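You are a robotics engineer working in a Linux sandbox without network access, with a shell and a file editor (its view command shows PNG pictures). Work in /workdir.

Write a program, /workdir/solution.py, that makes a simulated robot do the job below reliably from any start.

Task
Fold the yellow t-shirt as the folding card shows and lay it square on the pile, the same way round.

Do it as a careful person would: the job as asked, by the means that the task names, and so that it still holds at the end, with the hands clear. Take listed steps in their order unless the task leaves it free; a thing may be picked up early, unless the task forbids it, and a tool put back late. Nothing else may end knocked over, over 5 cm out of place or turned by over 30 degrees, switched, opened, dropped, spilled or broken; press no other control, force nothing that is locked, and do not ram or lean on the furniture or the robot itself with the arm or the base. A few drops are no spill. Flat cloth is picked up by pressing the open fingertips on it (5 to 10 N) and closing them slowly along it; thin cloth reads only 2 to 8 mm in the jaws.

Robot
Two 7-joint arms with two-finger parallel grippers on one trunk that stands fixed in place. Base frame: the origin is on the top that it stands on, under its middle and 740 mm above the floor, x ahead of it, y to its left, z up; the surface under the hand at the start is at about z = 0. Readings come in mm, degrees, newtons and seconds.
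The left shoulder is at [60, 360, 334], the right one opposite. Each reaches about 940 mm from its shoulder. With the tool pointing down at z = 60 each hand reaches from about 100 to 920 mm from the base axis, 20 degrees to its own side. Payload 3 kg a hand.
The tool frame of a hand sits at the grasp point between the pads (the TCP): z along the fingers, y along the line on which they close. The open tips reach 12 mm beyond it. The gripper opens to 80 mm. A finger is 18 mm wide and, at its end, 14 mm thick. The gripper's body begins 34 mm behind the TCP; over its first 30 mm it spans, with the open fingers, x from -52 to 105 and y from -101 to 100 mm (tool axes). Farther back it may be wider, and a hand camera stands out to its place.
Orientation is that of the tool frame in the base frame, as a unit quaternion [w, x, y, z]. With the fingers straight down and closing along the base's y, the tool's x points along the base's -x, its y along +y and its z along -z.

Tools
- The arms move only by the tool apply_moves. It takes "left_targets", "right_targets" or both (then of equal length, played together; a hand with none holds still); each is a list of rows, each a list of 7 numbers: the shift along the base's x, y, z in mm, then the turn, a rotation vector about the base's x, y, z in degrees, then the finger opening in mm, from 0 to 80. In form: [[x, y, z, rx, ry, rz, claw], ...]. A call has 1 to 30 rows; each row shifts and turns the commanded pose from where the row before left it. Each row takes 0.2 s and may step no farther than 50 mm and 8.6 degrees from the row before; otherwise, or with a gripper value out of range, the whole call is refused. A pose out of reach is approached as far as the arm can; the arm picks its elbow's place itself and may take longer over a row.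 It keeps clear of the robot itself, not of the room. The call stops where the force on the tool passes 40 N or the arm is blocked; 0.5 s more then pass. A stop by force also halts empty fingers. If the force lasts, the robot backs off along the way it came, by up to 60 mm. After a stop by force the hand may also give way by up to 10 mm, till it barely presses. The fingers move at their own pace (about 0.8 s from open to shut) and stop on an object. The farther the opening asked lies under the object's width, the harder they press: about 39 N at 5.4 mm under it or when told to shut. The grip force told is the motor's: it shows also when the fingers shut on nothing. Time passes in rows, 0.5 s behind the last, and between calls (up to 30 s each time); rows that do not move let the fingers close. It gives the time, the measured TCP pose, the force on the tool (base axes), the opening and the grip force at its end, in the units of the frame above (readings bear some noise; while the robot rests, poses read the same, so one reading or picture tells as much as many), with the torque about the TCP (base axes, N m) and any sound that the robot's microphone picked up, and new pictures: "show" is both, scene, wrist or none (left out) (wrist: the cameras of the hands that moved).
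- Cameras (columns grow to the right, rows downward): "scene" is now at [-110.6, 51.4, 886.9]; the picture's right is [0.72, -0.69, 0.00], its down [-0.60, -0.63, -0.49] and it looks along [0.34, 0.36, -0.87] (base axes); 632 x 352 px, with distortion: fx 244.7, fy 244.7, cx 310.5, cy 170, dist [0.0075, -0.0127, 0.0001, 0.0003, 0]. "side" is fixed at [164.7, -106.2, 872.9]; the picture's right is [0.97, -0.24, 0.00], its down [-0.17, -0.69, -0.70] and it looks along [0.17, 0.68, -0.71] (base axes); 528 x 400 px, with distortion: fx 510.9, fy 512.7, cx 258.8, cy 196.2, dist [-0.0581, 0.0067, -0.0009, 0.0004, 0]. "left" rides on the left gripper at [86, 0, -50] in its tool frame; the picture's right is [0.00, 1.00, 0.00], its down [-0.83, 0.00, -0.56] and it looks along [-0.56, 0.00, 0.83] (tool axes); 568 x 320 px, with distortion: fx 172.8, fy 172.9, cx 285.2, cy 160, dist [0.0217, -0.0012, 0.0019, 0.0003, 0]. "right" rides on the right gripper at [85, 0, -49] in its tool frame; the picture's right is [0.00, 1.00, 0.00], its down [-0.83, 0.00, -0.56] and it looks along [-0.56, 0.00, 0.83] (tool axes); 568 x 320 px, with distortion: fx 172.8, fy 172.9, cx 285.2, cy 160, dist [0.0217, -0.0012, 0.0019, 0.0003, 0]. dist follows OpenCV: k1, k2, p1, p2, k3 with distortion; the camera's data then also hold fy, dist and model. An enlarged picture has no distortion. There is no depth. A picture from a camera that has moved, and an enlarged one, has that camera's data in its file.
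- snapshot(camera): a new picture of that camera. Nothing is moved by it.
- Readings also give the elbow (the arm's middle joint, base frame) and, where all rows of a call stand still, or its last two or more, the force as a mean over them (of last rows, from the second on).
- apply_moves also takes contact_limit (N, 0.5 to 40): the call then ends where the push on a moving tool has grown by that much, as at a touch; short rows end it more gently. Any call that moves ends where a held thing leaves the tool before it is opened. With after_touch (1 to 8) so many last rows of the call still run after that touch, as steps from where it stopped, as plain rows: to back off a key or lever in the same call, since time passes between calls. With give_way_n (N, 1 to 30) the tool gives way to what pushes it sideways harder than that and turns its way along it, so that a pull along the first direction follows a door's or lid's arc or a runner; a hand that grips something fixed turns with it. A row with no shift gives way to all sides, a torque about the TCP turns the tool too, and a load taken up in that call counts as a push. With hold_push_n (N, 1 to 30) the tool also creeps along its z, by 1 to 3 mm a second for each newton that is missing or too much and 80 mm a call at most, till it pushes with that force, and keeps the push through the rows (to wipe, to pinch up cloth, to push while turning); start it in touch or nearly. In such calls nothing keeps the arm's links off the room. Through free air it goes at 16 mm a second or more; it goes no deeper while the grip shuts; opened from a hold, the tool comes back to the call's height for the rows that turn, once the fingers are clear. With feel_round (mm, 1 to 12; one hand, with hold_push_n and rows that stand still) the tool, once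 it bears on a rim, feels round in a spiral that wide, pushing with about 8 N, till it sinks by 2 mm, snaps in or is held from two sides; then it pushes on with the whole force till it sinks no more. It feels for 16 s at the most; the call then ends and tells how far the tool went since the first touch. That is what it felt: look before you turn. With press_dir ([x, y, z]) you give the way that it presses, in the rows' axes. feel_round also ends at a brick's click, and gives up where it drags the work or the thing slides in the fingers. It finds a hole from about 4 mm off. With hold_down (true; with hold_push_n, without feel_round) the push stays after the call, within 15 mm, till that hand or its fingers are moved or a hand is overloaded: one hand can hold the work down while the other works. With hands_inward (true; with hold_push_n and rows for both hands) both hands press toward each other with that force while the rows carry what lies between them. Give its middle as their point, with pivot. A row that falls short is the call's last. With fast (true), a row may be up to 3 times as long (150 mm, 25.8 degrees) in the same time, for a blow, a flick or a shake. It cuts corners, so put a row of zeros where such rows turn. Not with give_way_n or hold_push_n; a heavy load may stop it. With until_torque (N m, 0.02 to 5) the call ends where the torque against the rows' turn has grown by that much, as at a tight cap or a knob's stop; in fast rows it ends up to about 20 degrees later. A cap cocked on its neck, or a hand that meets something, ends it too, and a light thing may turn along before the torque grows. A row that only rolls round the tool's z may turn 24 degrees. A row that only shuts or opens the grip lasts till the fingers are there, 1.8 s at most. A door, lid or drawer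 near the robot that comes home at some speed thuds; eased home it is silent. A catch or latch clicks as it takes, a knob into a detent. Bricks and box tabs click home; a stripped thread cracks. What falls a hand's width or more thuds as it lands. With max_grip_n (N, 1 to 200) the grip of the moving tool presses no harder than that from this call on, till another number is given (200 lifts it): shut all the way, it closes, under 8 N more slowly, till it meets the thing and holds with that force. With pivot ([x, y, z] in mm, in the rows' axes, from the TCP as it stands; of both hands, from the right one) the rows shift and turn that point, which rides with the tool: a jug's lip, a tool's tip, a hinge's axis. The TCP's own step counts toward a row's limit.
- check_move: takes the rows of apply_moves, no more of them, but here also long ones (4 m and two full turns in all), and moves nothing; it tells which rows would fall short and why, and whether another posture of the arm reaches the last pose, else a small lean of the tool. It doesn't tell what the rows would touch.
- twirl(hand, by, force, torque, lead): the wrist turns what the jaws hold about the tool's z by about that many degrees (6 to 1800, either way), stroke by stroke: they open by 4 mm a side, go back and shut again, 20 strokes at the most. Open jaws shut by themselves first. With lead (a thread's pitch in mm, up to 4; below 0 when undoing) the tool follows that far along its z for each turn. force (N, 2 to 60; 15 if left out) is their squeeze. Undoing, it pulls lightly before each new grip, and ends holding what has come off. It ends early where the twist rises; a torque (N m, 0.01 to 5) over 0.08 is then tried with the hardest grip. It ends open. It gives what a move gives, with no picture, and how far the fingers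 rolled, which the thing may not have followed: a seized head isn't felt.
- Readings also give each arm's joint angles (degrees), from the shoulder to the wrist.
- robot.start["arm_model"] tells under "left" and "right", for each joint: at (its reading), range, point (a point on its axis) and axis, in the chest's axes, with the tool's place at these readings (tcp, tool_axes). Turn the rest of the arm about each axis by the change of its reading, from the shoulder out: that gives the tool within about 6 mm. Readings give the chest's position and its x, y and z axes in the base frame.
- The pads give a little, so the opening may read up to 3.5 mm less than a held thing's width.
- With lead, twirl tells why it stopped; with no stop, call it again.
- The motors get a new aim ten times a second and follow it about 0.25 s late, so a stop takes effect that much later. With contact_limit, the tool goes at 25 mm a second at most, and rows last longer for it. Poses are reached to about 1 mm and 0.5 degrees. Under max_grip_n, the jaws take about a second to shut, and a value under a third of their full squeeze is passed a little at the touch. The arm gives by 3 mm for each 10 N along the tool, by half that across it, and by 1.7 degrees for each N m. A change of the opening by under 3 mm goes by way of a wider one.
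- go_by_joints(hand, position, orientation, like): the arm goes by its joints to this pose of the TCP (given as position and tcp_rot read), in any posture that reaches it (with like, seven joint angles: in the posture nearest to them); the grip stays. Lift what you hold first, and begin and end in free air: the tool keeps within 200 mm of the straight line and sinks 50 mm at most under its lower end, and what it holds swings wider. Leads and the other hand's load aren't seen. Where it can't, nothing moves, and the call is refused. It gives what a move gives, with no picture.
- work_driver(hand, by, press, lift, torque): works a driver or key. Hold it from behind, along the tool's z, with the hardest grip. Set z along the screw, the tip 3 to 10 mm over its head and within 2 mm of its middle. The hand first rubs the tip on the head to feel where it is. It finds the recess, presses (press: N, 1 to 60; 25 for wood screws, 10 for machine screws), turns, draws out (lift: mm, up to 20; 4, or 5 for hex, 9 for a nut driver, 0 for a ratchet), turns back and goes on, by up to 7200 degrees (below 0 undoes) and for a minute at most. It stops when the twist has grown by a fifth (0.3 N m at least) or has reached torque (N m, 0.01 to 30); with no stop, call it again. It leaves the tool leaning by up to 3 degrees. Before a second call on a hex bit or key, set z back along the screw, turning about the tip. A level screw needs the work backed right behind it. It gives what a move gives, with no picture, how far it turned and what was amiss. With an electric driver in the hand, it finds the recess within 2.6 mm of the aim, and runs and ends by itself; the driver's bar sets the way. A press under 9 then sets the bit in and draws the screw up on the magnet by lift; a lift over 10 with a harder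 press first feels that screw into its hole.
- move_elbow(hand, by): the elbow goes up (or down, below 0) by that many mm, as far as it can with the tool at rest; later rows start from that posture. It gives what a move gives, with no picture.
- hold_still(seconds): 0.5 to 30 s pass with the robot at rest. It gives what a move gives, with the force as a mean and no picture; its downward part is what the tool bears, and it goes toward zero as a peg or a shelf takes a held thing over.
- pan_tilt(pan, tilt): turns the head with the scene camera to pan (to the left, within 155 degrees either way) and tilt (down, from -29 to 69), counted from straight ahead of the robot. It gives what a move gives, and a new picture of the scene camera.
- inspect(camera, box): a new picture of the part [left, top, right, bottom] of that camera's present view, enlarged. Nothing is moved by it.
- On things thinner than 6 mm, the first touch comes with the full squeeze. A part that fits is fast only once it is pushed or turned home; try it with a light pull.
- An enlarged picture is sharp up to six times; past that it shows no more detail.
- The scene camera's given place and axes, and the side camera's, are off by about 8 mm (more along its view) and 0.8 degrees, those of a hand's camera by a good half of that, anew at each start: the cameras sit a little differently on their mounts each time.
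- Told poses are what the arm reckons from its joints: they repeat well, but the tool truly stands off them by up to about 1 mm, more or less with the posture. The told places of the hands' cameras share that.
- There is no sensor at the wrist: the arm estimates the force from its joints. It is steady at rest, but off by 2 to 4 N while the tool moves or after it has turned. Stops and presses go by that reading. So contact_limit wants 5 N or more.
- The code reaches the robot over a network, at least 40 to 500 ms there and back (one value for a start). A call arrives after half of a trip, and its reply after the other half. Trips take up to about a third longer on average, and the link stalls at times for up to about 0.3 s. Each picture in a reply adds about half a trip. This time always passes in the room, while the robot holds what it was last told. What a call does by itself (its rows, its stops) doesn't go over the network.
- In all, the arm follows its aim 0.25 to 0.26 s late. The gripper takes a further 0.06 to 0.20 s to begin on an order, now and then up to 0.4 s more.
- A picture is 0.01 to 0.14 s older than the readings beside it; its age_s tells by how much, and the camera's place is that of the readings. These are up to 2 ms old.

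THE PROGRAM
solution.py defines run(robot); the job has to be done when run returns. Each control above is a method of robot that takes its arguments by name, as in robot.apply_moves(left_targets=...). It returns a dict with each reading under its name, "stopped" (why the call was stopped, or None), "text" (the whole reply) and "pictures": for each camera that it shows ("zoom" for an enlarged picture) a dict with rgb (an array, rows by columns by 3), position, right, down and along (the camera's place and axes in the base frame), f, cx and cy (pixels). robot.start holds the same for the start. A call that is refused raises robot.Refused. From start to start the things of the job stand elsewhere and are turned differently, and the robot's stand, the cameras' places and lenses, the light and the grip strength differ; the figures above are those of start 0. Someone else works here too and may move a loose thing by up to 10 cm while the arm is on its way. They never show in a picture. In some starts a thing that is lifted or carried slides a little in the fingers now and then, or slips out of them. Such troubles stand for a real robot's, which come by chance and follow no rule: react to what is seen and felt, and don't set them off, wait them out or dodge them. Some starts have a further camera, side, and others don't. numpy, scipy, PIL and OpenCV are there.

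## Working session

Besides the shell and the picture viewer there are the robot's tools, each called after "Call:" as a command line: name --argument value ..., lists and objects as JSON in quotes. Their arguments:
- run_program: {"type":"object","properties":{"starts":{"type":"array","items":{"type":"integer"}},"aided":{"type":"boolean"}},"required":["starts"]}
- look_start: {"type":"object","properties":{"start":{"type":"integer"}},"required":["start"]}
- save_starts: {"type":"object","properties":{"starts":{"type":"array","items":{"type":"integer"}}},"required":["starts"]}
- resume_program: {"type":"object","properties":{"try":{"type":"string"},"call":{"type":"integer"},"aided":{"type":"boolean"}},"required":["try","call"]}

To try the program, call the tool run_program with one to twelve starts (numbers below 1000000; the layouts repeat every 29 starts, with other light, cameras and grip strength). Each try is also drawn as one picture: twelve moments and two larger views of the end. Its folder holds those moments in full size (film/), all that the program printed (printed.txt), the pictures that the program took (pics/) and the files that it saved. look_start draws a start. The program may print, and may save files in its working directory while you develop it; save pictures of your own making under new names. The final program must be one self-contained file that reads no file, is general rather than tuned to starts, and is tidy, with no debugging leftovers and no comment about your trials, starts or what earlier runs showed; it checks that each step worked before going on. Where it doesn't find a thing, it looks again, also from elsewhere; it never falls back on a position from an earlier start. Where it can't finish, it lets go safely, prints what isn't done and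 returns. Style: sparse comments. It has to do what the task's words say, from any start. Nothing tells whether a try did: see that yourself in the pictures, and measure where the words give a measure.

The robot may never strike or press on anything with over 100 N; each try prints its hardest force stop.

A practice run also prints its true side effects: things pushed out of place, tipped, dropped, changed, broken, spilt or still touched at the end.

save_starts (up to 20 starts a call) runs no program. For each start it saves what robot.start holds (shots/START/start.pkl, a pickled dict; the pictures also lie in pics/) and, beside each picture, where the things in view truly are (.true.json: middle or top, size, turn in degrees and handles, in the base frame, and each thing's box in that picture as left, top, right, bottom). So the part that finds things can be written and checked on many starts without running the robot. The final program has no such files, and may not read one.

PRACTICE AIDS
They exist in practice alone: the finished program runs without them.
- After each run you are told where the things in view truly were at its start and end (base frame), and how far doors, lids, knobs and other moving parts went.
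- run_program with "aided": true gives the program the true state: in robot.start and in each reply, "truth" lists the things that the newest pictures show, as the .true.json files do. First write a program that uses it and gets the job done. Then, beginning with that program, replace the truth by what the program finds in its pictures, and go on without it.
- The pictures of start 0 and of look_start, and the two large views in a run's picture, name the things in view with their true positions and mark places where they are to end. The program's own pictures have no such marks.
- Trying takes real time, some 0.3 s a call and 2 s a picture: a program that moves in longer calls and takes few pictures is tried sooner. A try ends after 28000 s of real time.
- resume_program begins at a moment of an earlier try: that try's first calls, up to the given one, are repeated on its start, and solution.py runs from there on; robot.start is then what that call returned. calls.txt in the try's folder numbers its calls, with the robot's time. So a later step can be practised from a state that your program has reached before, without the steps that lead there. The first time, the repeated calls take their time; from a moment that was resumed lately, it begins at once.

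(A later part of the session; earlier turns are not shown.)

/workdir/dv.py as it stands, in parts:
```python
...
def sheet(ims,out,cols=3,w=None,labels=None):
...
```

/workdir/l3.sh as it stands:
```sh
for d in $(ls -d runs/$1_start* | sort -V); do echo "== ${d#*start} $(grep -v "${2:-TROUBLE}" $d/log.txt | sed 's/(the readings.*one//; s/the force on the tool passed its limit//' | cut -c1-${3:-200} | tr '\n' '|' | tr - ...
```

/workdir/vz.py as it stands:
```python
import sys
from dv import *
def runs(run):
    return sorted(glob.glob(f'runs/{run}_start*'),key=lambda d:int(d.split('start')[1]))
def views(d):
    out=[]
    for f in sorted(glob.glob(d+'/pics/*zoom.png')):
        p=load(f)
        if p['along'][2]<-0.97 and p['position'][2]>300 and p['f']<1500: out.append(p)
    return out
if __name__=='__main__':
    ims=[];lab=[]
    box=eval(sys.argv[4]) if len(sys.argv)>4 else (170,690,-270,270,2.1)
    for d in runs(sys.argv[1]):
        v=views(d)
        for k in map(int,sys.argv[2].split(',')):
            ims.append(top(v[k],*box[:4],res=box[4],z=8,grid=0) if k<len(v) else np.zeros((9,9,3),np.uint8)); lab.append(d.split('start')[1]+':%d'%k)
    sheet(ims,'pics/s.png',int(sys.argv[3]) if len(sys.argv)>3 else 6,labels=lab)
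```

Call:
run_program --starts '[464,465,471,466,467,468,470,473,481,485,491,500]'

```text
start 464: the program ran to its end; ended at 268 s after 126 calls; force stops 0; side effects: none; picture: runs/071_start464/film.png
truly, at the start (base frame, mm): yellow t-shirt middle [436.0, 451.0, 2.0], its own corners (two of the hem, then the upper outer ends) [[193.0, 600.0, 2.0], [217.0, 268.0, 2.0], [568.0, 207.0, 3.0], [533.0, 710.0, 3.0]], the middle of its top edge [638.0, 465.0, 2.0], 100% lying open; black thumb nut middle [436.0, -46.0, 70.0], turned -90.0 degrees; leaflet middle [689.0, -50.0, 133.0], turned -90.0 degrees; small wire guard middle [350.0, 40.0, 77.0], turned -90.0 degrees; cracked propeller middle [350.0, 40.0, 40.0], turned -70.0 degrees; exhaust fan middle [350.0, 40.0, 37.0], turned -90.0 degrees; black thumb nut middle [264.0, 126.0, 70.0], turned -90.0 degrees; folded red t-shirt middle [275.0, 783.0, 31.0], turned -83.0 degrees; folded blue t-shirt middle [287.0, 792.0, 10.0], turned -85.0 degrees; scrap tray middle [472.0, -200.0, 13.0], turned -90.0 degrees
truly, at the end (base frame, mm): yellow t-shirt middle [266.0, 788.0, 54.0], its own corners (two of the hem, then the upper outer ends) [[371.0, 823.0, 67.0], [376.0, 780.0, 49.0], [290.0, 808.0, 66.0], [289.0, 758.0, 50.0]], the middle of its top edge [355.0, 826.0, 69.0], 27% lying open; folded red t-shirt middle [275.0, 783.0, 31.0], turned -83.0 degrees; folded blue t-shirt middle [287.0, 792.0, 10.0], turned -85.0 degrees; worm shaft middle [390.0, -640.0, 19.0], turned -90.0 degrees; shaft rest middle [390.0, -640.0, 11.0], turned -90.0 degrees

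start 465: the program ran to its end; ended at 244 s after 112 calls; force stops 0; side effects: none; picture: runs/071_start465/film.png
truly, at the start (base frame, mm): yellow t-shirt middle [436.0, 301.0, 2.0], its own corners (two of the hem, then the upper outer ends) [[193.0, 450.0, 2.0], [217.0, 118.0, 2.0], [568.0, 57.0, 3.0], [533.0, 560.0, 3.0]], the middle of its top edge [638.0, 315.0, 2.0], 100% lying open; folded red t-shirt middle [249.0, 595.0, 31.0], turned -64.0 degrees; folded blue t-shirt middle [256.0, 601.0, 10.0], turned -67.0 degrees; leaflet middle [689.0, -200.0, 133.0], turned -90.0 degrees; black thumb nut middle [436.0, -196.0, 70.0], turned -90.0 degrees; small wire guard middle [350.0, -110.0, 77.0], turned -90.0 degrees; folding card middle [657.0, 755.0, 107.0], turned -91.0 degrees; cracked propeller middle [350.0, -110.0, 40.0], turned -70.0 degrees; exhaust fan middle [350.0, -110.0, 37.0], turned -90.0 degrees
truly, at the end (base frame, mm): yellow t-shirt middle [243.0, 592.0, 54.0], its own corners (two of the hem, then the upper outer ends) [[311.0, 663.0, 51.0], [343.0, 589.0, 52.0], [259.0, 623.0, 62.0], [282.0, 568.0, 57.0]], the middle of its top edge [330.0, 648.0, 50.0], 26% lying open; folded red t-shirt middle [249.0, 595.0, 31.0], turned -64.0 degrees; folded blue t-shirt middle [256.0, 601.0, 10.0], turned -67.0 degrees; black thumb nut middle [436.0, -196.0, 70.0], turned -90.0 degrees; scrap tray middle [472.0, -350.0, 13.0], turned -90.0 degrees; new propeller middle [270.0, -335.0, 13.0], turned -93.0 degrees

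start 471: the program ran to its end; ended at 293 s after 127 calls; force stops 0; side effects: none; picture: runs/071_start471/film.png
truly, at the start (base frame, mm): yellow t-shirt middle [402.0, 426.0, 2.0], its own corners (two of the hem, then the upper outer ends) [[161.0, 578.0, 2.0], [181.0, 246.0, 2.0], [532.0, 181.0, 3.0], [501.0, 684.0, 3.0]], the middle of its top edge [604.0, 438.0, 2.0], 100% lying open; leaflet middle [639.0, -50.0, 133.0], turned -90.0 degrees; black thumb nut middle [386.0, -46.0, 70.0], turned -90.0 degrees; small wire guard middle [300.0, 40.0, 77.0], turned -90.0 degrees; cracked propeller middle [300.0, 40.0, 40.0], turned -70.0 degrees; exhaust fan middle [300.0, 40.0, 37.0], turned -90.0 degrees; scrap tray middle [422.0, -200.0, 13.0], turned -90.0 degrees; folded red t-shirt middle [273.0, 839.0, 31.0], turned -56.0 degrees; folded blue t-shirt middle [278.0, 844.0, 10.0], turned -59.0 degrees
truly, at the end (base frame, mm): yellow t-shirt middle [286.0, 821.0, 52.0], its own corners (two of the hem, then the upper outer ends) [[321.0, 934.0, 50.0], [395.0, 835.0, 48.0], [331.0, 845.0, 53.0], [304.0, 814.0, 46.0]], the middle of its top edge [332.0, 921.0, 55.0], 28% lying open; folded red t-shirt middle [273.0, 839.0, 31.0], turned -56.0 degrees; folded blue t-shirt middle [278.0, 844.0, 10.0], turned -59.0 degrees
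Not done: lay it square on the pile (the edges stand off the pile's by: [[-19.   9.]
 [ 40.  14.]] mm, where 0 were expected)

start 466: the program ran to its end; ended at 221 s after 100 calls; force stops 0; side effects: none; picture: runs/071_start466/film.png
truly, at the start (base frame, mm): yellow t-shirt middle [436.0, 1.0, 2.0], its own corners (two of the hem, then the upper outer ends) [[193.0, 150.0, 2.0], [217.0, -182.0, 2.0], [568.0, -243.0, 3.0], [533.0, 260.0, 3.0]], the middle of its top edge [639.0, 15.0, 2.0], 100% lying open; folding card middle [676.0, 372.0, 107.0], turned -86.0 degrees; folded red t-shirt middle [343.0, 393.0, 31.0], turned -120.0 degrees; folded blue t-shirt middle [352.0, 395.0, 10.0], turned -123.0 degrees; small wire guard middle [350.0, -410.0, 77.0], turned -90.0 degrees; cracked propeller middle [350.0, -410.0, 40.0], turned -70.0 degrees; exhaust fan middle [350.0, -410.0, 37.0], turned -90.0 degrees; black thumb nut middle [436.0, -496.0, 70.0], turned -90.0 degrees; leaflet middle [689.0, -500.0, 133.0], turned -90.0 degrees
truly, at the end (base frame, mm): yellow t-shirt middle [334.0, 398.0, 53.0], its own corners (two of the hem, then the upper outer ends) [[427.0, 380.0, 50.0], [411.0, 334.0, 49.0], [376.0, 404.0, 62.0], [352.0, 341.0, 52.0]], the middle of its top edge [428.0, 349.0, 48.0], 27% lying open; small wire guard middle [350.0, -410.0, 77.0], turned -90.0 degrees; black thumb nut middle [436.0, -496.0, 70.0], turned -90.0 degrees; cracked propeller middle [350.0, -410.0, 40.0], turned -70.0 degrees; exhaust fan middle [350.0, -410.0, 37.0], turned -90.0 degrees; black thumb nut middle [264.0, -324.0, 70.0], turned -90.0 degrees; folded red t-shirt middle [343.0, 393.0, 31.0], turned -120.0 degrees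; folded blue t-shirt middle [352.0, 395.0, 10.0], turned -123.0 degrees; leaflet middle [689.0, -500.0, 133.0], turned -90.0 degrees; folding card middle [676.0, 372.0, 107.0], turned -86.0 degrees

start 467: the program ran to its end; ended at 226 s after 114 calls; force stops 0; side effects: none; picture: runs/071_start467/film.png
truly, at the start (base frame, mm): yellow t-shirt middle [436.0, -99.0, 2.0], its own corners (two of the hem, then the upper outer ends) [[193.0, 50.0, 2.0], [217.0, -282.0, 2.0], [568.0, -343.0, 3.0], [533.0, 160.0, 3.0]], the middle of its top edge [639.0, -85.0, 2.0], 100% lying open; small wire guard middle [350.0, -510.0, 77.0], turned -90.0 degrees; spinner nut middle [350.0, -510.0, 61.0], turned -90.0 degrees; folding card middle [657.0, 333.0, 107.0], turned -94.0 degrees; black thumb nut middle [264.0, -424.0, 70.0], turned -90.0 degrees; cracked propeller middle [350.0, -510.0, 40.0], turned -70.0 degrees; black thumb nut middle [436.0, -596.0, 70.0], turned -90.0 degrees; exhaust fan middle [350.0, -510.0, 37.0], turned -90.0 degrees; leaflet middle [689.0, -600.0, 133.0], turned -90.0 degrees
truly, at the end (base frame, mm): yellow t-shirt middle [252.0, 236.0, 53.0], its own corners (two of the hem, then the upper outer ends) [[356.0, 248.0, 49.0], [343.0, 201.0, 53.0], [288.0, 250.0, 46.0], [251.0, 208.0, 67.0]], the middle of its top edge [360.0, 208.0, 50.0], 26% lying open; small wire guard middle [350.0, -510.0, 77.0], turned -90.0 degrees; spinner nut middle [350.0, -510.0, 61.0], turned -90.0 degrees; black thumb nut middle [264.0, -424.0, 70.0], turned -90.0 degrees; black thumb nut middle [436.0, -596.0, 70.0], turned -90.0 degrees; folded red t-shirt middle [273.0, 224.0, 31.0], turned -96.0 degrees; cracked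 propeller middle [350.0, -510.0, 40.0], turned -70.0 degrees; exhaust fan middle [350.0, -510.0, 37.0], turned -90.0 degrees; folded blue t-shirt middle [283.0, 221.0, 10.0], turned -98.0 degrees

start 468: the program ran to its end; ended at 207 s after 98 calls; force stops 0; side effects: none; picture: runs/071_start468/film.png
truly, at the start (base frame, mm): yellow t-shirt middle [436.0, 100.0, 2.0], its own corners (two of the hem, then the upper outer ends) [[193.0, 250.0, 2.0], [217.0, -82.0, 2.0], [568.0, -143.0, 3.0], [533.0, 360.0, 3.0]], the middle of its top edge [639.0, 115.0, 2.0], 100% lying open; folding card middle [662.0, 548.0, 107.0], turned -88.0 degrees; folded red t-shirt middle [292.0, 453.0, 31.0], turned -64.0 degrees; folded blue t-shirt middle [299.0, 459.0, 10.0], turned -67.0 degrees; leaflet middle [689.0, -400.0, 133.0], turned -90.0 degrees; small wire guard middle [350.0, -310.0, 77.0], turned -90.0 degrees; cracked propeller middle [350.0, -310.0, 40.0], turned -70.0 degrees; exhaust fan middle [350.0, -310.0, 37.0], turned -90.0 degrees
truly, at the end (base frame, mm): yellow t-shirt middle [264.0, 440.0, 54.0], its own corners (two of the hem, then the upper outer ends) [[326.0, 500.0, 52.0], [361.0, 440.0, 50.0], [287.0, 467.0, 64.0], [305.0, 417.0, 49.0]], the middle of its top edge [366.0, 466.0, 43.0], 27% lying open; black thumb nut middle [436.0, -396.0, 70.0], turned -90.0 degrees; small wire guard middle [350.0, -310.0, 77.0], turned -90.0 degrees; folded red t-shirt middle [292.0, 453.0, 31.0], turned -64.0 degrees; cracked propeller middle [350.0, -310.0, 40.0], turned -70.0 degrees; exhaust fan middle [350.0, -310.0, 37.0], turned -90.0 degrees; folded blue t-shirt middle [299.0, 459.0, 10.0], turned -67.0 degrees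; black thumb nut middle [264.0, -224.0, 70.0], turned -90.0 degrees; scrap tray middle [472.0, -550.0, 13.0], turned -90.0 degrees; new propeller middle [270.0, -535.0, 13.0], turned -93.0 degrees; leaflet middle [689.0, -400.0, 133.0], turned -90.0 degrees

start 470: the program ran to its end; ended at 227 s after 111 calls; force stops 0; side effects: none; picture: runs/071_start470/film.png
truly, at the start (base frame, mm): yellow t-shirt middle [436.0, 201.0, 2.0], its own corners (two of the hem, then the upper outer ends) [[193.0, 350.0, 2.0], [217.0, 18.0, 2.0], [568.0, -43.0, 3.0], [533.0, 460.0, 3.0]], the middle of its top edge [638.0, 215.0, 2.0], 100% lying open; folded red t-shirt middle [250.0, 525.0, 31.0], turned -88.0 degrees; folded blue t-shirt middle [260.0, 529.0, 10.0], turned -91.0 degrees; folding card middle [651.0, 646.0, 107.0], turned -93.0 degrees; leaflet middle [689.0, -300.0, 133.0], turned -90.0 degrees; small wire guard middle [350.0, -210.0, 77.0], turned -90.0 degrees
truly, at the end (base frame, mm): yellow t-shirt middle [229.0, 519.0, 53.0], its own corners (two of the hem, then the upper outer ends) [[313.0, 530.0, 51.0], [314.0, 502.0, 49.0], [254.0, 541.0, 61.0], [257.0, 470.0, 53.0]], the middle of its top edge [340.0, 520.0, 43.0], 27% lying open; black thumb nut middle [436.0, -296.0, 70.0], turned -90.0 degrees; folded red t-shirt middle [250.0, 525.0, 31.0], turned -88.0 degrees; folded blue t-shirt middle [260.0, 529.0, 10.0], turned -91.0 degrees; small wire guard middle [350.0, -210.0, 77.0], turned -90.0 degrees; scrap tray middle [472.0, -450.0, 13.0], turned -90.0 degrees; spinner nut middle [350.0, -210.0, 61.0], turned -90.0 degrees; new propeller middle [270.0, -435.0, 13.0], turned -93.0 degrees; cracked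 propeller middle [350.0, -210.0, 40.0], turned -70.0 degrees; exhaust fan middle [350.0, -210.0, 37.0], turned -90.0 degrees; leaflet middle [689.0, -300.0, 133.0], turned -90.0 degrees

start 473: the program ran to its end; ended at 262 s after 111 calls; force stops 0; side effects: none; picture: runs/071_start473/film.png
truly, at the start (base frame, mm): yellow t-shirt middle [436.0, 301.0, 2.0], its own corners (two of the hem, then the upper outer ends) [[193.0, 450.0, 2.0], [217.0, 118.0, 2.0], [568.0, 57.0, 3.0], [533.0, 560.0, 3.0]], the middle of its top edge [638.0, 315.0, 2.0], 100% lying open; small wire guard middle [350.0, -110.0, 77.0], turned -90.0 degrees; spinner nut middle [350.0, -110.0, 61.0], turned -90.0 degrees; black thumb nut middle [264.0, -24.0, 70.0], turned -90.0 degrees; cracked propeller middle [350.0, -110.0, 40.0], turned -70.0 degrees; exhaust fan middle [350.0, -110.0, 37.0], turned -90.0 degrees; black thumb nut middle [436.0, -196.0, 70.0], turned -90.0 degrees; leaflet middle [689.0, -200.0, 133.0], turned -90.0 degrees; folded red t-shirt middle [209.0, 610.0, 31.0], turned -78.0 degrees; folding card middle [665.0, 731.0, 107.0], turned -99.0 degrees; folded blue t-shirt middle [219.0, 623.0, 10.0], turned -81.0 degrees
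truly, at the end (base frame, mm): yellow t-shirt middle [201.0, 613.0, 53.0], its own corners (two of the hem, then the upper outer ends) [[275.0, 649.0, 51.0], [294.0, 622.0, 49.0], [225.0, 641.0, 64.0], [239.0, 593.0, 48.0]], the middle of its top edge [304.0, 641.0, 47.0], 26% lying open; folded red t-shirt middle [209.0, 611.0, 31.0], turned -78.0 degrees; folded blue t-shirt middle [219.0, 623.0, 10.0], turned -81.0 degrees; black thumb nut middle [436.0, -196.0, 70.0], turned -90.0 degrees; scrap tray middle [472.0, -350.0, 13.0], turned -90.0 degrees; new propeller middle [270.0, -335.0, 13.0], turned -93.0 degrees

start 481: the program ran to its end; ended at 37 s after 56 calls; force stops 0; side effects: none; picture: runs/071_start481/film.png
truly, at the start (base frame, mm): yellow t-shirt middle [436.0, -99.0, 2.0], its own corners (two of the hem, then the upper outer ends) [[193.0, 50.0, 2.0], [217.0, -282.0, 2.0], [568.0, -343.0, 3.0], [533.0, 160.0, 3.0]], the middle of its top edge [639.0, -85.0, 2.0], 100% lying open; folding card middle [627.0, 349.0, 107.0], turned -85.0 degrees; small wire guard middle [350.0, -510.0, 77.0], turned -90.0 degrees; black thumb nut middle [264.0, -424.0, 70.0], turned -90.0 degrees; spinner nut middle [350.0, -510.0, 61.0], turned -90.0 degrees; cracked propeller middle [350.0, -510.0, 40.0], turned -70.0 degrees; exhaust fan middle [350.0, -510.0, 37.0], turned -90.0 degrees; black thumb nut middle [436.0, -596.0, 70.0], turned -90.0 degrees; leaflet middle [689.0, -600.0, 133.0], turned -90.0 degrees
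truly, at the end (base frame, mm): yellow t-shirt middle [436.0, -99.0, 2.0], its own corners (two of the hem, then the upper outer ends) [[193.0, 50.0, 2.0], [217.0, -282.0, 2.0], [568.0, -343.0, 3.0], [533.0, 160.0, 3.0]], the middle of its top edge [639.0, -85.0, 2.0], 100% lying open; small wire guard middle [350.0, -510.0, 77.0], turned -90.0 degrees; spinner nut middle [350.0, -510.0, 61.0], turned -90.0 degrees; black thumb nut middle [264.0, -424.0, 70.0], turned -90.0 degrees; black thumb nut middle [436.0, -596.0, 70.0], turned -90.0 degrees; folded red t-shirt middle [270.0, 189.0, 31.0], turned -90.0 degrees; cracked propeller middle [350.0, -510.0, 40.0], turned -70.0 degrees; exhaust fan middle [350.0, -510.0, 37.0], turned -90.0 degrees; folded blue t-shirt middle [280.0, 192.0, 10.0], turned -93.0 degrees
Not done: find the shirt and the pile; turn it face down and fold one side in; fold the other side in; fold the hem up; turn it over; lay it square on the pile (the pile is not to be seen)

start 485: the program ran to its end; ended at 229 s after 111 calls; force stops 0; side effects: none; picture: runs/071_start485/film.png
truly, at the start (base frame, mm): yellow t-shirt middle [436.0, 301.0, 2.0], its own corners (two of the hem, then the upper outer ends) [[193.0, 450.0, 2.0], [217.0, 118.0, 2.0], [568.0, 57.0, 3.0], [533.0, 560.0, 3.0]], the middle of its top edge [638.0, 315.0, 2.0], 100% lying open; leaflet middle [689.0, -200.0, 133.0], turned -90.0 degrees; folded red t-shirt middle [259.0, 601.0, 31.0], turned -119.0 degrees; folded blue t-shirt middle [268.0, 604.0, 10.0], turned -122.0 degrees; small wire guard middle [350.0, -110.0, 77.0], turned -90.0 degrees; spinner nut middle [350.0, -110.0, 61.0], turned -90.0 degrees; cracked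 propeller middle [350.0, -110.0, 40.0], turned -70.0 degrees; exhaust fan middle [350.0, -110.0, 37.0], turned -90.0 degrees; black thumb nut middle [264.0, -24.0, 70.0], turned -90.0 degrees
truly, at the end (base frame, mm): yellow t-shirt middle [261.0, 609.0, 53.0], its own corners (two of the hem, then the upper outer ends) [[359.0, 598.0, 51.0], [326.0, 534.0, 53.0], [299.0, 612.0, 65.0], [270.0, 551.0, 53.0]], the middle of its top edge [358.0, 577.0, 53.0], 28% lying open; folded red t-shirt middle [259.0, 601.0, 31.0], turned -119.0 degrees; folded blue t-shirt middle [268.0, 604.0, 10.0], turned -122.0 degrees; black thumb nut middle [436.0, -196.0, 70.0], turned -90.0 degrees; scrap tray middle [472.0, -350.0, 13.0], turned -90.0 degrees; new propeller middle [270.0, -335.0, 13.0], turned -93.0 degrees

start 491: the program ran to its end; ended at 255 s after 114 calls; force stops 0; side effects: none; picture: runs/071_start491/film.png
truly, at the start (base frame, mm): yellow t-shirt middle [452.0, 176.0, 2.0], its own corners (two of the hem, then the upper outer ends) [[210.0, 326.0, 2.0], [232.0, -6.0, 2.0], [584.0, -68.0, 3.0], [549.0, 435.0, 3.0]], the middle of its top edge [654.0, 189.0, 2.0], 100% lying open; folding card middle [629.0, 644.0, 107.0], turned -99.0 degrees; folded red t-shirt middle [263.0, 511.0, 31.0], turned -95.0 degrees; leaflet middle [689.0, -300.0, 133.0], turned -90.0 degrees; folded blue t-shirt middle [273.0, 510.0, 10.0], turned -97.0 degrees; small wire guard middle [350.0, -210.0, 77.0], turned -90.0 degrees; black thumb nut middle [436.0, -296.0, 70.0], turned -90.0 degrees; cracked propeller middle [350.0, -210.0, 40.0], turned -70.0 degrees; exhaust fan middle [350.0, -210.0, 37.0], turned -90.0 degrees; black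 thumb nut middle [264.0, -124.0, 70.0], turned -90.0 degrees
truly, at the end (base frame, mm): yellow t-shirt middle [247.0, 513.0, 54.0], its own corners (two of the hem, then the upper outer ends) [[331.0, 525.0, 50.0], [345.0, 471.0, 47.0], [263.0, 553.0, 59.0], [274.0, 472.0, 56.0]], the middle of its top edge [353.0, 512.0, 44.0], 27% lying open; black thumb nut middle [436.0, -296.0, 70.0], turned -90.0 degrees; folded red t-shirt middle [263.0, 511.0, 31.0], turned -95.0 degrees; folded blue t-shirt middle [273.0, 510.0, 10.0], turned -97.0 degrees; small wire guard middle [350.0, -210.0, 77.0], turned -90.0 degrees; scrap tray middle [472.0, -450.0, 13.0], turned -90.0 degrees; spinner nut middle [350.0, -210.0, 61.0], turned -90.0 degrees; new propeller middle [270.0, -435.0, 13.0], turned -93.0 degrees; cracked propeller middle [350.0, -210.0, 40.0], turned -70.0 degrees; exhaust fan middle [350.0, -210.0, 37.0], turned -90.0 degrees; leaflet middle [689.0, -300.0, 133.0], turned -90.0 degrees

start 500: the program ran to its end; ended at 141 s after 65 calls; force stops 0; side effects: none; picture: runs/071_start500/film.png
truly, at the start (base frame, mm): yellow t-shirt middle [402.0, 425.0, 2.0], its own corners (two of the hem, then the upper outer ends) [[161.0, 578.0, 2.0], [181.0, 245.0, 2.0], [532.0, 180.0, 3.0], [502.0, 684.0, 3.0]], the middle of its top edge [605.0, 437.0, 2.0], 100% lying open; leaflet middle [639.0, -50.0, 133.0], turned -90.0 degrees; black thumb nut middle [386.0, -46.0, 70.0], turned -90.0 degrees; small wire guard middle [300.0, 40.0, 77.0], turned -90.0 degrees; folded red t-shirt middle [274.0, 839.0, 31.0], turned -56.0 degrees; scrap tray middle [422.0, -200.0, 13.0], turned -90.0 degrees; cracked propeller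 middle [300.0, 40.0, 40.0], turned -70.0 degrees; exhaust fan middle [300.0, 40.0, 37.0], turned -90.0 degrees
truly, at the end (base frame, mm): yellow t-shirt middle [515.0, 368.0, 9.0], its own corners (two of the hem, then the upper outer ends) [[300.0, 382.0, 18.0], [311.0, 423.0, 8.0], [634.0, 335.0, 9.0], [598.0, 403.0, 30.0]], the middle of its top edge [707.0, 351.0, 2.0], 48% lying open; black thumb nut middle [214.0, 126.0, 70.0], turned -90.0 degrees; small wire guard middle [300.0, 40.0, 77.0], turned -90.0 degrees; spinner nut middle [300.0, 40.0, 61.0], turned -90.0 degrees; cracked propeller middle [300.0, 40.0, 40.0], turned -70.0 degrees; exhaust fan middle [300.0, 40.0, 37.0], turned -90.0 degrees; folded red t-shirt middle [274.0, 839.0, 31.0], turned -56.0 degrees; black thumb nut middle [386.0, -46.0, 70.0], turned -90.0 degrees; folded blue t-shirt middle [279.0, 844.0, 10.0], turned -59.0 degrees
Not done: fold the hem up; turn it over; lay it square on the pile (a pose is out of reach)
```

```bash
cd /workdir && sh l3.sh 071 'mount\|spread\|^pile\|look\|top\|half' 200; python vs.py 071 all after 6 260
```

```text
== 464  shut [4.6 3]|shut [3.4 4.4]|strip [400 451] 86 [437 182] [[179 184 186 179 179]]|slid [-7.4 13.5] 3.4 415 [[179 185 185 184 178]]|back 100 aside 13|shut [3.8 7.2]|packet [515 375] 1.1 [223 183] [[223 183]]|nearer [441 375] -0.8 226|shut [8.7 8]|!! [right hand out of reach, approached as far as the arm can: row 4 (row 4: the arm would meet the robot's body; short by 9 mm and 2 degrees)] [[237 445 40] [-131 55 69 163 -61 64 -84]] [[241 301|bundle [306 374] 176 [210 184] [[210 187]]|ready [-1.7 2.2] 0.9 [216 185] [[216 189]] alpha 124|shut [7]|after [2.9 6.2] 2.7 [205 194] [[-100 107] [-93 105]]|
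== 465  shut [3.3 3.7]|shut [3.7 3.7]|strip [464 275] -0 [437 181] [[179 181 183 179 179]]|slid [-4.1 4.7] -0.1 423 [[177 183 183 180 179]]|back 64 aside 10.8|shut [4.4 6.7]|packet [569 230] 1.3 [229 181] [[229 182]]|shut [9.2 8.1]|bundle [450 224] 178 [210 179] [[210 180]]|ready [-0.7 1.8] 0.3 [216 179] [[216 179]] alpha 105|shut [6.7]|after [2.7 -5.7] 0.3 [208 188] [[-101 106] [-101 94]]|
== 466  shut [4.4 3.7]|shut [3.4 3.4]|strip [449 27] 0.6 [433 181] [[180 182 183 179 180]]|back -0 aside 12.7|shut [3.7 4.1]|packet [546 25] 1 [229 186] [[229 189]]|shut [7.8 8.5]|bundle [428 19.3] 182 [213 185] [[213 186]]|ready [-2.3 3.2] 0.5 [212 186] [[212 187]] alpha 140|shut [7.5]|after [-2.7 -1.9] 1.9 [212 180] [[-110 103] [-93 94]]|
== 467  shut [4.4 3.1]|shut [2.9 3.8]|strip [459 -113] 3.3 [439 177] [[176 179 179 173 169]]|slid [-5.1 0.4] -1.4 425 [[177 179 180 174 173]]|back 0 aside 13|shut [4.8 3.6]|packet [589 -114] 1.6 [227 178] [[227 180]]|shut [6.7 8.6]|bundle [472 -120] 183 [210 177] [[210 178]]|ready [1.9 0.6] 1.5 [212 180] [[212 181]] alpha 95|shut [8.2]|after [-10.5 6.3] -7.9 [214 181] [[-124 100] [-93 108]]|
== 468  shut [4.2 2.9]|shut [2.7 3.5]|strip [467 104] 1.7 [431 187] [[184 191 191 186 185]]|back -0 aside 11.2|shut [3.5 4.2]|packet [565 100] 5.3 [234 192] [[234 193]]|shut [8.3 8.3]|bundle [441 82] 186 [219 189] [[219 192]]|ready [-1.9 -0.4] -0.9 [220 193] [[220 194]] alpha 103|shut [7.2]|after [-14.8 -5.2] -9.1 [214 192] [[-130 94] [-104 102]]|
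== 470  shut [4.4 3.1]|shut [3.2 3.8]|strip [460 198] 0.5 [431 177] [[171 180 182 174 174]]|slid [-7.2 13.3] 2.3 414 [[170 180 177 177 173]]|back 0 aside 10.6|shut [4.8 5.2]|packet [586 144] 9.6 [227 175] [[227 177]]|shut [7.9 7.3]|bundle [471 119] 184 [213 180] [[213 181]]|ready [-0 -0.9] -0.4 [214 181] [[214 183]] alpha 130|shut [7]|after [-10.1 -5] -2.5 [217 179] [[-121 101] [-96 90]]|
== 471  shut [4.7 3.5]|shut [3.1 3.5]|strip [372 417] 87 [431 186] [[184 189 186 180 180]]|slid [-7.9 12.9] -3.1 406 [[93 193 186 183 171]]|back 100 aside 13|shut [5.1 4.7]|packet [487 366] -5.4 [223 191] [[223 195]]|nearer [454 366] 2.1 225|shut [9 7.4]|bundle [305 363] 186 [207 192] [[207 195]]|!! [left hand out of reach, approached as far as the arm can: row 3 (row 3: the arm would meet the robot's body; short by 17 mm and 3 degrees)] [[305 364 87] [-60 -57 92 174 85 59 -135]] [[400 -43|ready [1.4 -1.1] 2.1 [210 194] [[210 196]] alpha 97|shut [7]|after [11.5 -12.5] 13.3 [201 206] [[-87 115] [-127 101]]|TROUBLE the edges stand off the pile's by: [[-19. 9.]|[ 40. 14.]] mm, where 0 were expected|
== 473  shut [3.5 4.2]|shut [2.9 3.6]|strip [464 271] 0 [432 179] [[164 174 180 180 182]]|slid [-4.5 3.4] -0.2 417 [[159 175 183 179 179]]|back 57 aside 4.5|shut [4.5 4.8]|packet [568 229] 2.3 [228 182] [[228 183]]|shut [9.1 8.5]|bundle [447 219] 175 [213 179] [[213 184]]|ready [-1.6 -3.4] -1.4 [215 180] [[215 184]] alpha 120|shut [7.5]|after [2.9 0.5] 5.6 [209 185] [[-104 108] [-99 102]]|
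== 481 TROUBLE the pile is not to be seen|
== 485  shut [3.6 4.8]|shut [4.1 3.6]|strip [464 277] 0.2 [437 177] [[174 179 180 174 175]]|slid [-7.3 8.3] 1.5 418 [[174 180 180 178 176]]|back 56 aside 11.6|shut [5.4 3.7]|packet [570 238] 2.7 [231 176] [[231 177]]|shut [8.8 8.5]|bundle [454 225] 181 [209 177] [[209 178]]|ready [4.1 0.8] 0.2 [210 179] [[210 179]] alpha 140|shut [6.3]|after [4.3 5.3] 7.2 [210 190] [[-103 112] [-92 107]]|
== 491  shut [3 3.3]|shut [3 4]|strip [478 174] 1.9 [431 182] [[176 180 183 180 179]]|slid [-3.1 11.1] 0.7 413 [[174 180 182 182 175]]|back -0 aside 8.8|shut [4 5]|packet [587 135] 9.1 [227 180] [[227 183]]|shut [8.2 8.6]|bundle [475 112] 185 [213 175] [[213 179]]|ready [3 3] 0.2 [217 176] [[217 180]] alpha 136|shut [7.9]|after [-6.8 -1.3] 0.2 [212 189] [[-113 99] [-99 95]]|
== 500  shut [3.5 3.1]|shut [3.5 3.5]|strip [358 423] 85 [431 170] [[167 172 171 165 162]]|slid [-6.3 10.1] -7.5 410 [[167 173 171 168 162]]|back 100 aside 13|!! [left hand out of reach, approached as far as the arm can: row 5 (row 5: the arm would meet the robot's body; short by 12 mm and 3 degrees)] [[329 469 53] [62 -43 -106 162 -74 46 -74]] [[303 32|!! [left hand out of reach, approached as far as the arm can: row 1 (row 1: the arm would meet the robot's body; short by 17 mm and 5 degrees)] [[329 468 52] [62 -43 -106 162 -75 46 -74]] [[302 32|!! [left hand out of reach, approached as far as the arm can: row 1 (row 1: the arm would meet the robot's body; short by 18 mm and 5 degrees)] [[329 468 52] [62 -43 -106 162 -75 46 -74]] [[302 32|!! [left hand out of reach, approached as far as the arm can: row 1 (row 1: the arm would meet the robot's body; short by 25 mm and 0 degrees)] [[329 468 52] [62 -43 -106 162 -75 46 -74]] [[302 32|!! [left hand out of reach, approached as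 far as the arm can: row 1 (row 1: the arm would meet the robot's body; short by 25 mm and 0 degrees)] [[329 468 52] [62 -43 -106 162 -75 46 -74]] [[302 32|!! [left hand out of reach, approached as far as the arm can: row 1 (row 1: the arm would meet the robot's body; short by 25 mm and 0 degrees)] [[329 468 52] [62 -43 -106 162 -75 46 -74]] [[302 32|!! [left hand out of reach, approached as far as the arm can: row 1 (row 1: the arm would meet the robot's body; short by 35 mm and 1 degrees)] [[329 468 52] [62 -43 -106 162 -75 46 -74]] [[302 32|!! [left hand out of reach, approached as far as the arm can: row 1 (row 1: the arm would meet the robot's body; short by 42 mm and 2 degrees)] [[329 468 52] [62 -43 -106 162 -75 46 -74]] [[302 31|!! [left hand out of reach, approached as far as the arm can: row 1 (row 1: the arm would meet the robot's body; short by 42 mm and 2 degrees)] [[329 468 52] [62 -43 -106 162 -75 46 -74]] [[302 31|TROUBLE a pose is out of reach|
```

View /workdir/pics/s.png

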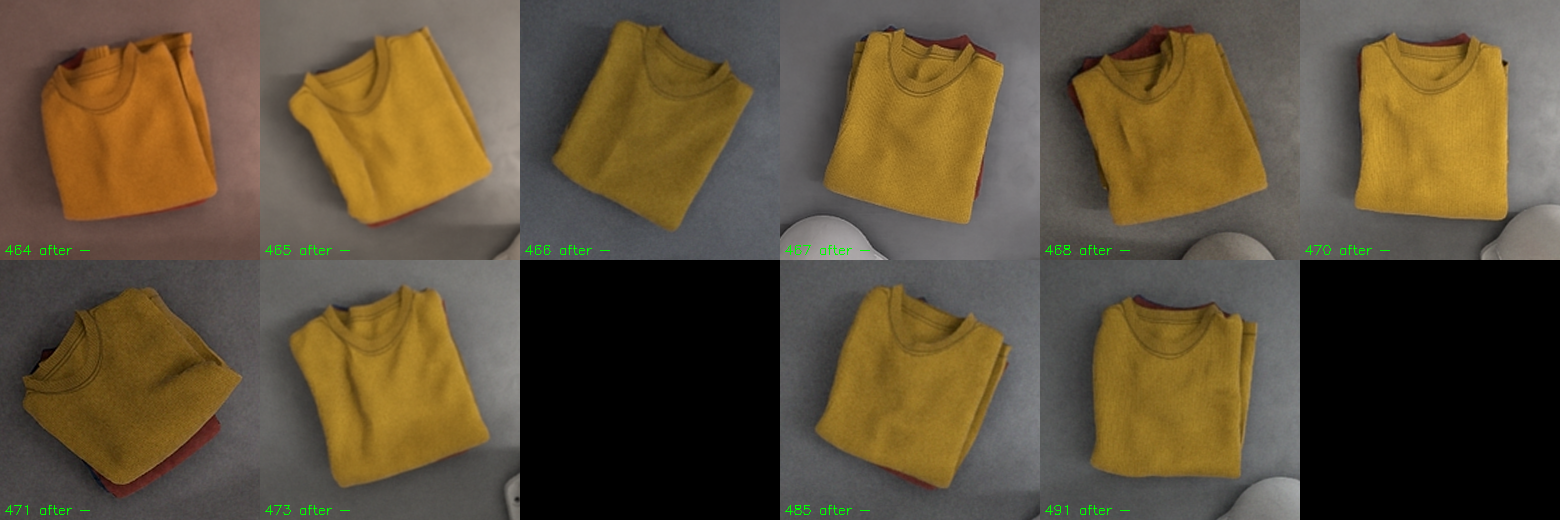

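```bash
cd /workdir && cat runs/071_start481/log.txt; ls runs/071_start481/pics | head -80; cat runs/071_start481/calls.txt | cut -c1-200 | head -40
```

```text
look -
look -
look -
mount [-2.5 -0.5 -4.2 0.1 -0.0 0.1] [1.2 3.6] [0.3 0.9]
look -
look -
look -
look -
look -
look -
look -
look -
look -
look -
look -
look -
look -
look -
look -
TROUBLE the pile is not to be seen
000_left.json
000_left.png
000_right.json
000_right.png
000_scene.json
000_scene.png
000_side.json
000_side.png
004_zoom.json
004_zoom.png
007_zoom.json
007_zoom.png
009_zoom.json
009_zoom.png
012_zoom.json
012_zoom.png
014_zoom.json
014_zoom.png
016_zoom.json
016_zoom.png
017_scene.json
017_scene.png
018_right.json
018_right.png
019_left.json
019_left.png
020_side.json
020_side.png
022_zoom.json
022_zoom.png
024_zoom.json
024_zoom.png
026_zoom.json
026_zoom.png
027_scene.json
027_scene.png
028_right.json
028_right.png
029_left.json
029_left.png
030_side.json
030_side.png
032_zoom.json
032_zoom.png
034_zoom.json
034_zoom.png
036_zoom.json
036_zoom.png
037_scene.json
037_scene.png
038_right.json
038_right.png
039_left.json
039_left.png
040_side.json
040_side.png
042_zoom.json
042_zoom.png
044_zoom.json
044_zoom.png
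046_zoom.json
046_zoom.png
047_scene.json
047_scene.png
048_right.json
048_right.png
049_left.json
049_left.png
050_side.json
050_side.png
052_zoom.json
052_zoom.png
054_zoom.json
054_zoom.png
056_zoom.json
056_zoom.png
1 1.4 s apply_moves
2 2.6 s go_by_joints
3 4.5 s go_by_joints
4 4.7 s inspect
5 9.2 s go_by_joints
6 9.3 s inspect
7 13.4 s go_by_joints
8 13.6 s inspect
9 15.7 s go_by_joints
10 15.8 s inspect
11 16.9 s go_by_joints
12 17.0 s inspect
13 18.0 s go_by_joints
14 18.1 s inspect
15 18.4 s snapshot
16 18.6 s snapshot
17 18.8 s snapshot
18 18.9 s snapshot
19 19.9 s go_by_joints
20 20.0 s inspect
21 21.1 s go_by_joints
22 21.2 s inspect
23 22.2 s go_by_joints
24 22.3 s inspect
25 22.6 s snapshot
26 22.8 s snapshot
27 22.9 s snapshot
28 23.1 s snapshot
29 24.1 s go_by_joints
30 24.2 s inspect
31 25.3 s go_by_joints
32 25.4 s inspect
33 26.4 s go_by_joints
34 26.5 s inspect
35 26.7 s snapshot
36 26.9 s snapshot
37 27.1 s snapshot
38 27.3 s snapshot
39 28.3 s go_by_joints
40 28.4 s inspect
```

```bash
cd /workdir && diff src_061/e_job.py src/e_job.py; diff src_061/b_plan.py src/b_plan.py; cat vs.py; cat l3.sh
```

```text
15a16,22
>     def sightings(self, colour, z, guess):
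>         """Places worth a look: the guess, then what the wide views show from here and from elsewhere."""
>         yield guess
>         for y in (100, 300, -150, 100):
>             pictures = [self.robot.snapshot(camera=camera)['pictures'][camera] for camera in self.robot.start['pictures']]
>             yield glimpse(pictures, colour, z, np.array([400.0, y]))
> 
17,18c24,25
<         """Looks down at the guess, then further afield, and once more from right above what it finds."""
<         for place in [guess] + [np.array([400.0, y]) for y in (0, 300, 550, -200) if y < self.arms.widest + 200]:
---
>         """The patch of that colour, seen from right above."""
>         for place in self.sightings(colour, z, guess):
20c27
<                 self.picture = self.arms.look(place)
---
>                 self.picture = self.arms.look([place[0], min(place[1], self.pile.origin[1] + 40 if self.pile else 900)])
58a66
>         self.arms.gap.update(dict.fromkeys(HANDS, 50))
66c74
<         plans = [sliding_legs(start.origin, goal.origin, 1.025 * by, nearest(start.angle, azimuth - 45 - by / 2, period) + more)
---
>         plans = [sliding_legs(start.origin, goal.origin, by + np.clip(.75 * by, -4.5, 4.5), nearest(start.angle, azimuth - 45 - by / 2, period) + more)
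87,89c95
<         def glimpse(colour, z, otherwise):
<             best = max((patch(p, np.zeros(6), colour, z, 4) for p in self.robot.start['pictures'].values()), key=lambda p: p.area)
<             return best.middle if best.area > 8e3 else otherwise
---
>         pictures = self.robot.start['pictures'].values()
91c97
<         self.see_shirt(glimpse(yellow, 2, np.array([430.0, 100])), 3)
---
>         self.see_shirt(glimpse(pictures, yellow, 2, np.array([430.0, 100])), 3)
96c102
<         self.see_pile(glimpse(red, 35, middle + [-130, 350]))
---
>         self.see_pile(glimpse(pictures, red, 35, middle + [-130, 350]))
124c130,131
<         note('half', frame.origin, frame.angle, u.max(), self.cloth.rim(frame, [25, 120, 220])[1], u[(u > 270) & (v > tip - 10)].mean(), tip, 'collar', np.mean(np.percentile(v[u > u.max() - 14], [0, 100])))  # dbg
---
>         collar = np.percentile(v[u > u.max() - 14], [0, 100]).mean()
>         note('half', frame.origin, frame.angle, u.max(), self.cloth.rim(frame, [25, 120, 220])[1], u[(u > 270) & (v > tip - 10)].mean(), tip, 'collar', collar)  # dbg
129c136,137
<         goals = [p.spot - 2 * (frame.local(p.spot)[1] - self.size[1] - more) * frame.v for p, more in zip(pinches, TUNE.get('crease', (6, 18)))]
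---
>         creases = self.size[1] + 3, np.clip(2 * collar, self.size[1] + 7, self.size[1] + 16)
>         goals = [p.spot - 2 * (frame.local(p.spot)[1] - crease) * frame.v for p, crease in zip(pinches, creases)]
140c148
<         goal = folding_place(self.home).moved(length / 2, 0, -.05 * self.frame.angle)
---
>         goal = folding_place(self.home).moved(length / 2, 0, -.025 * self.frame.angle)
155c163
<         back = min(100, max(strip.at(length / 2, 0)[0] - self.home[0] - 255, beyond_reach(goals[1]) - 15))
---
>         back = min(100, max(strip.at(length / 2, 0)[0] - self.home[0] - 255, 2 * beyond_reach(goals[1])))
56c56
<             tucking(35, 50, 60 - short / 2, 105 - short / 2), tucking(73, 26, 121 - short, 32)]
---
>             tucking(35, 50, 60 - short / 2, 105 - short / 2), tucking(73, 26, 115 - short, 32)]
96c96
<                                           (far - 50, 85, 12), (far, 50, 15), (far + 72, 45, 15)])
---
>                                           (far - 50, 85, 12), (far, 46, 15), (far + 85, TUNE.get('zb', 35), 15)])
117c117
<     """A place for the hem, near the shirt's first one, at which both hands still get down beside their bases."""
---
>     """A place for the hem at which both hands get down beside their bases, and the collar keeps to the shirt's first room."""
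119c119,121
<     return Frame([46 + np.sqrt(max(286 ** 2 - (abs(y) - 285) ** 2, 200 ** 2)), y], 0)
---
>     x = 46 + np.sqrt(max(286 ** 2 - (abs(y) - 285) ** 2, 200 ** 2))
>     over = np.clip(x - home[0] + 104, 0, 30)
>     return Frame([x - over, y + 1.5 * over], -over / 3)
import sys
from vz import *
# usage: vs.py RUN starts 'stage,stage' cols px ; stages: half strip bundle ready placed after (last look before that log line)
def yc(p,z):
    r_,g,b=np.moveaxis(p['rgb'].astype(float),-1,0); m=((r_>1.7*b+10)&(g>.55*r_)&(g>1.45*b)&(r_>40)).astype(np.uint8)
    n,l,st,ce=cv2.connectedComponentsWithStats(m); k=1+st[1:,4].argmax(); j,i=st[k,0]+st[k,2]/2,st[k,1]+st[k,3]/2
    ray=p['along']+p['right']*(j-p['cx'])/p['f']+p['down']*(i-p['cy'])/p['f']; return p['position']+ray*(z-p['position'][2])/ray[2]
Z=dict(packet=18,nearer=18,sleeve=6,half=4,strip=10,bundle=18,ready=18,placed=58,after=58)
ims=[];lab=[];px=int(sys.argv[5])
for d in runs(sys.argv[1]):
    s=d.split('start')[1]
    if sys.argv[2]!='all' and s not in sys.argv[2].split(','): continue
    v=[load(f) for f in sorted(glob.glob(d+'/pics/*zoom.png'))]; at={}; k=-1
    for l in open(d+'/log.txt'):
        w=l.split()[0]
        if w in('top','look'): k+=1; t=l.split()[1]
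        elif '055' in d: k+={'mount':3}.get(w,w in 'pile half strip slid packet nearer bundle ready placed after'.split()); at[w]=(k,'')
        else: at[w]=(k,t if k>=0 else '')
    for st in sys.argv[3].split(','):
        if st not in at: ims.append(np.zeros((9,9,3),np.uint8)); lab.append(''); continue
        p=v[at[st][0]]; z=Z.get(st,58); c=yc(p,z); hf=140 if st in('strip','bundle','ready','packet','nearer') else 160
        if st in('strip','half','sleeve') and 'full' not in sys.argv: c=c+([130,0,0] if c[1]<380 else [0,130,0]); hf=120 if st=="strip" else 190
        elif st in('strip','half','sleeve'): hf=240
        ims.append(top(p,c[0]-hf,c[0]+hf,c[1]-hf,c[1]+hf,res=2*hf/px,z=z,grid=0)); lab.append(f'{s} {st} {at[st][1]}')
sheet(ims,'pics/s.png',int(sys.argv[4]),labels=lab)
for d in $(ls -d runs/$1_start* | sort -V); do echo "== ${d#*start} $(grep -v "${2:-TROUBLE}" $d/log.txt | sed 's/(the readings.*one//; s/the force on the tool passed its limit//' | cut -c1-${3:-200} | tr '\n' '|' | tr -s ' ' | sed 's/\.0\b//g; s/| /|/g')"; done
```

```bash
cd /workdir && python - <<'E'
from PIL import Image
import glob
fs=sorted(glob.glob('runs/071_start481/pics/*.png'))
fs=[f for f in fs if any(k in f for k in ('004_z','012_z','014_z','016_z','017_s','020_s'))]
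ims=[Image.open(f).convert('RGB') for f in fs]
ims=[i.resize((int(i.width*300/i.height),300)) for i in ims]
W=1500; sheet=Image.new('RGB',(W,600)); x=y=0
for i in ims:
    if x+i.width>W: x=0;y+=300
    sheet.paste(i,(x,y)); x+=i.width
sheet.save('pics/s.png')
E
```

```text
(no output)
```

View /workdir/pics/s.png

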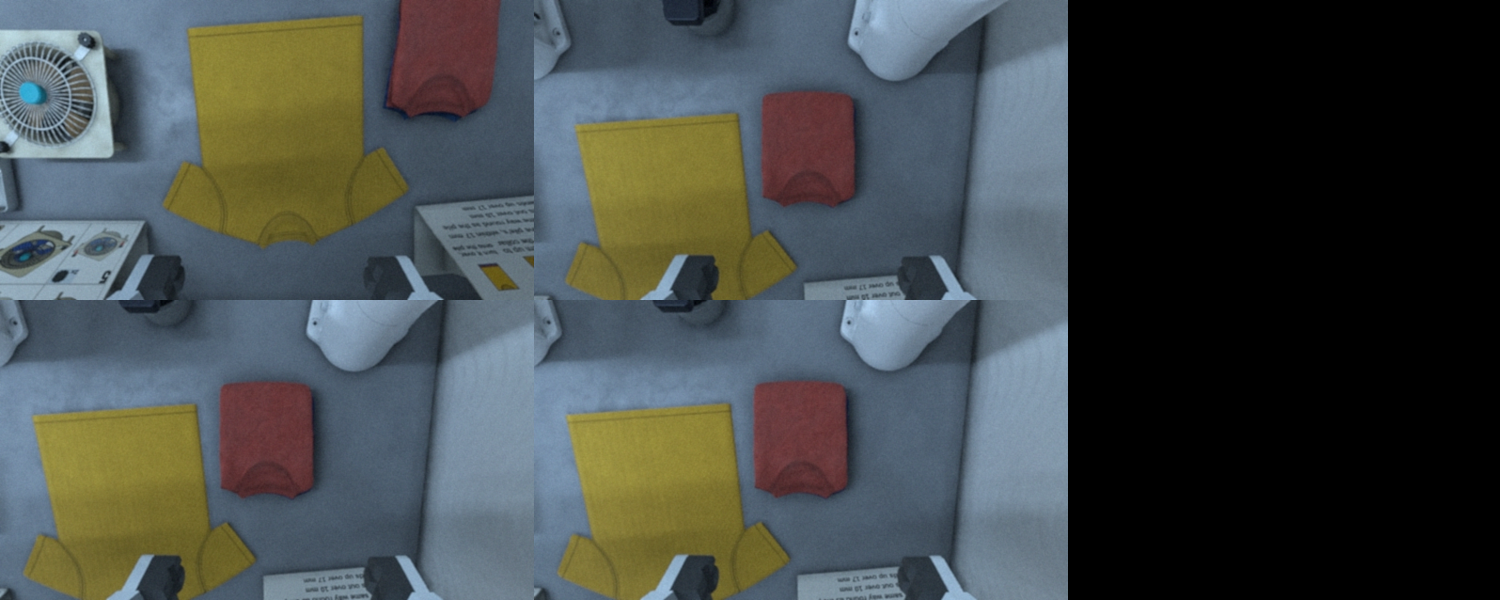

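```bash
cd /workdir && cat > wb.py <<'E'
import glob, numpy as np, cv2
from PIL import Image
np.set_printoptions(precision=2, suppress=True, linewidth=200)
rows=[]
seen=set()
for d in sorted(glob.glob('runs/0[4-7]*_start*')):
    s=d.split('start')[1]
    fs=sorted(glob.glob(d+'/pics/*zoom.png'))
    if len(fs)<4 or s in seen: continue
    seen.add(s)
    im=np.array(Image.open(fs[3]).convert('RGB')).astype(float)[::3,::3]
    med=np.median(im.reshape(-1,3),0); n=im/med*med.mean(); r,g,b=np.moveaxis(n,-1,0)
    mr=(r>1.5*g)&(r>1.3*b)&(g<1.4*b)&(r>25); my=(r>2*b)&(g>1.7*b)&(r>30)
    mr=cv2.erode(mr.astype(np.uint8),np.ones((3,3)))>0; my=cv2.erode(my.astype(np.uint8),np.ones((3,3)))>0
    if mr.sum()<200 or my.sum()<50: print(d,'few',mr.sum(),my.sum(),med); continue
    f=lambda a,m:(np.median(a[m][:,0]/a[m][:,1]),np.median(a[m][:,0]/a[m][:,2]),np.median(a[m][:,1]/a[m][:,2]))
    rows.append((int(s),med.mean(),med[0]/med[1],med[2]/med[1],*f(im,mr),*f(n,mr),*f(im,my),*f(n,my)))
R=np.array(rows); print(len(R))
names='start mean r/g b/g | red raw rg rb gb | red wb rg rb gb | yel raw rg rb gb | yel wb rg rb gb'
print(names)
for p in (0,5,50,95,100): print(p,np.percentile(R,p,axis=0)[1:])
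print(R[np.argsort(R[:,4])[:4]])
E
python wb.py
```

```text
66
start mean r/g b/g | red raw rg rb gb | red wb rg rb gb | yel raw rg rb gb | yel wb rg rb gb
0 [84.67  0.93  0.69  1.82  1.75  0.96  1.85  1.8   0.86  1.08  2.57  2.37  1.12  2.51  2.09]
5 [92.5   1.03  0.74  2.08  2.19  1.07  1.94  1.81  0.89  1.22  3.09  2.58  1.14  2.56  2.15]
50 [106.67   1.11   0.85   2.23   2.56   1.14   2.02   1.96   0.97   1.31   3.64   2.8    1.18   2.8    2.38]
95 [132.58   1.19   0.98   2.39   2.97   1.26   2.12   2.12   1.06   1.38   4.31   3.15   1.22   3.07   2.63]
100 [148.67   1.41   1.     2.89   3.77   1.3    2.21   2.21   1.09   1.64   5.14   3.28   1.24   3.63   2.94]
[[481.   100.67   0.93   1.     1.82   1.75   0.96   1.96   1.88   0.96   1.08   2.57   2.37   1.16   2.76   2.37]
 [ 15.   111.33   0.99   0.96   1.91   2.08   1.08   1.93   2.02   1.04   1.15   2.98   2.59   1.16   2.9    2.5 ]
 [  1.   111.     0.97   0.87   2.02   2.09   1.04   2.07   1.87   0.9    1.19   3.     2.53   1.22   2.68   2.2 ]
 [436.   128.33   1.02   0.85   2.08   2.17   1.05   2.03   1.81   0.89   1.21   3.07   2.53   1.19   2.55   2.15]]/workdir/wb.py:16: RuntimeWarning: divide by zero encountered in divide
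  f=lambda a,m:(np.median(a[m][:,0]/a[m][:,1]),np.median(a[m][:,0]/a[m][:,2]),np.median(a[m][:,1]/a[m][:,2]))
```

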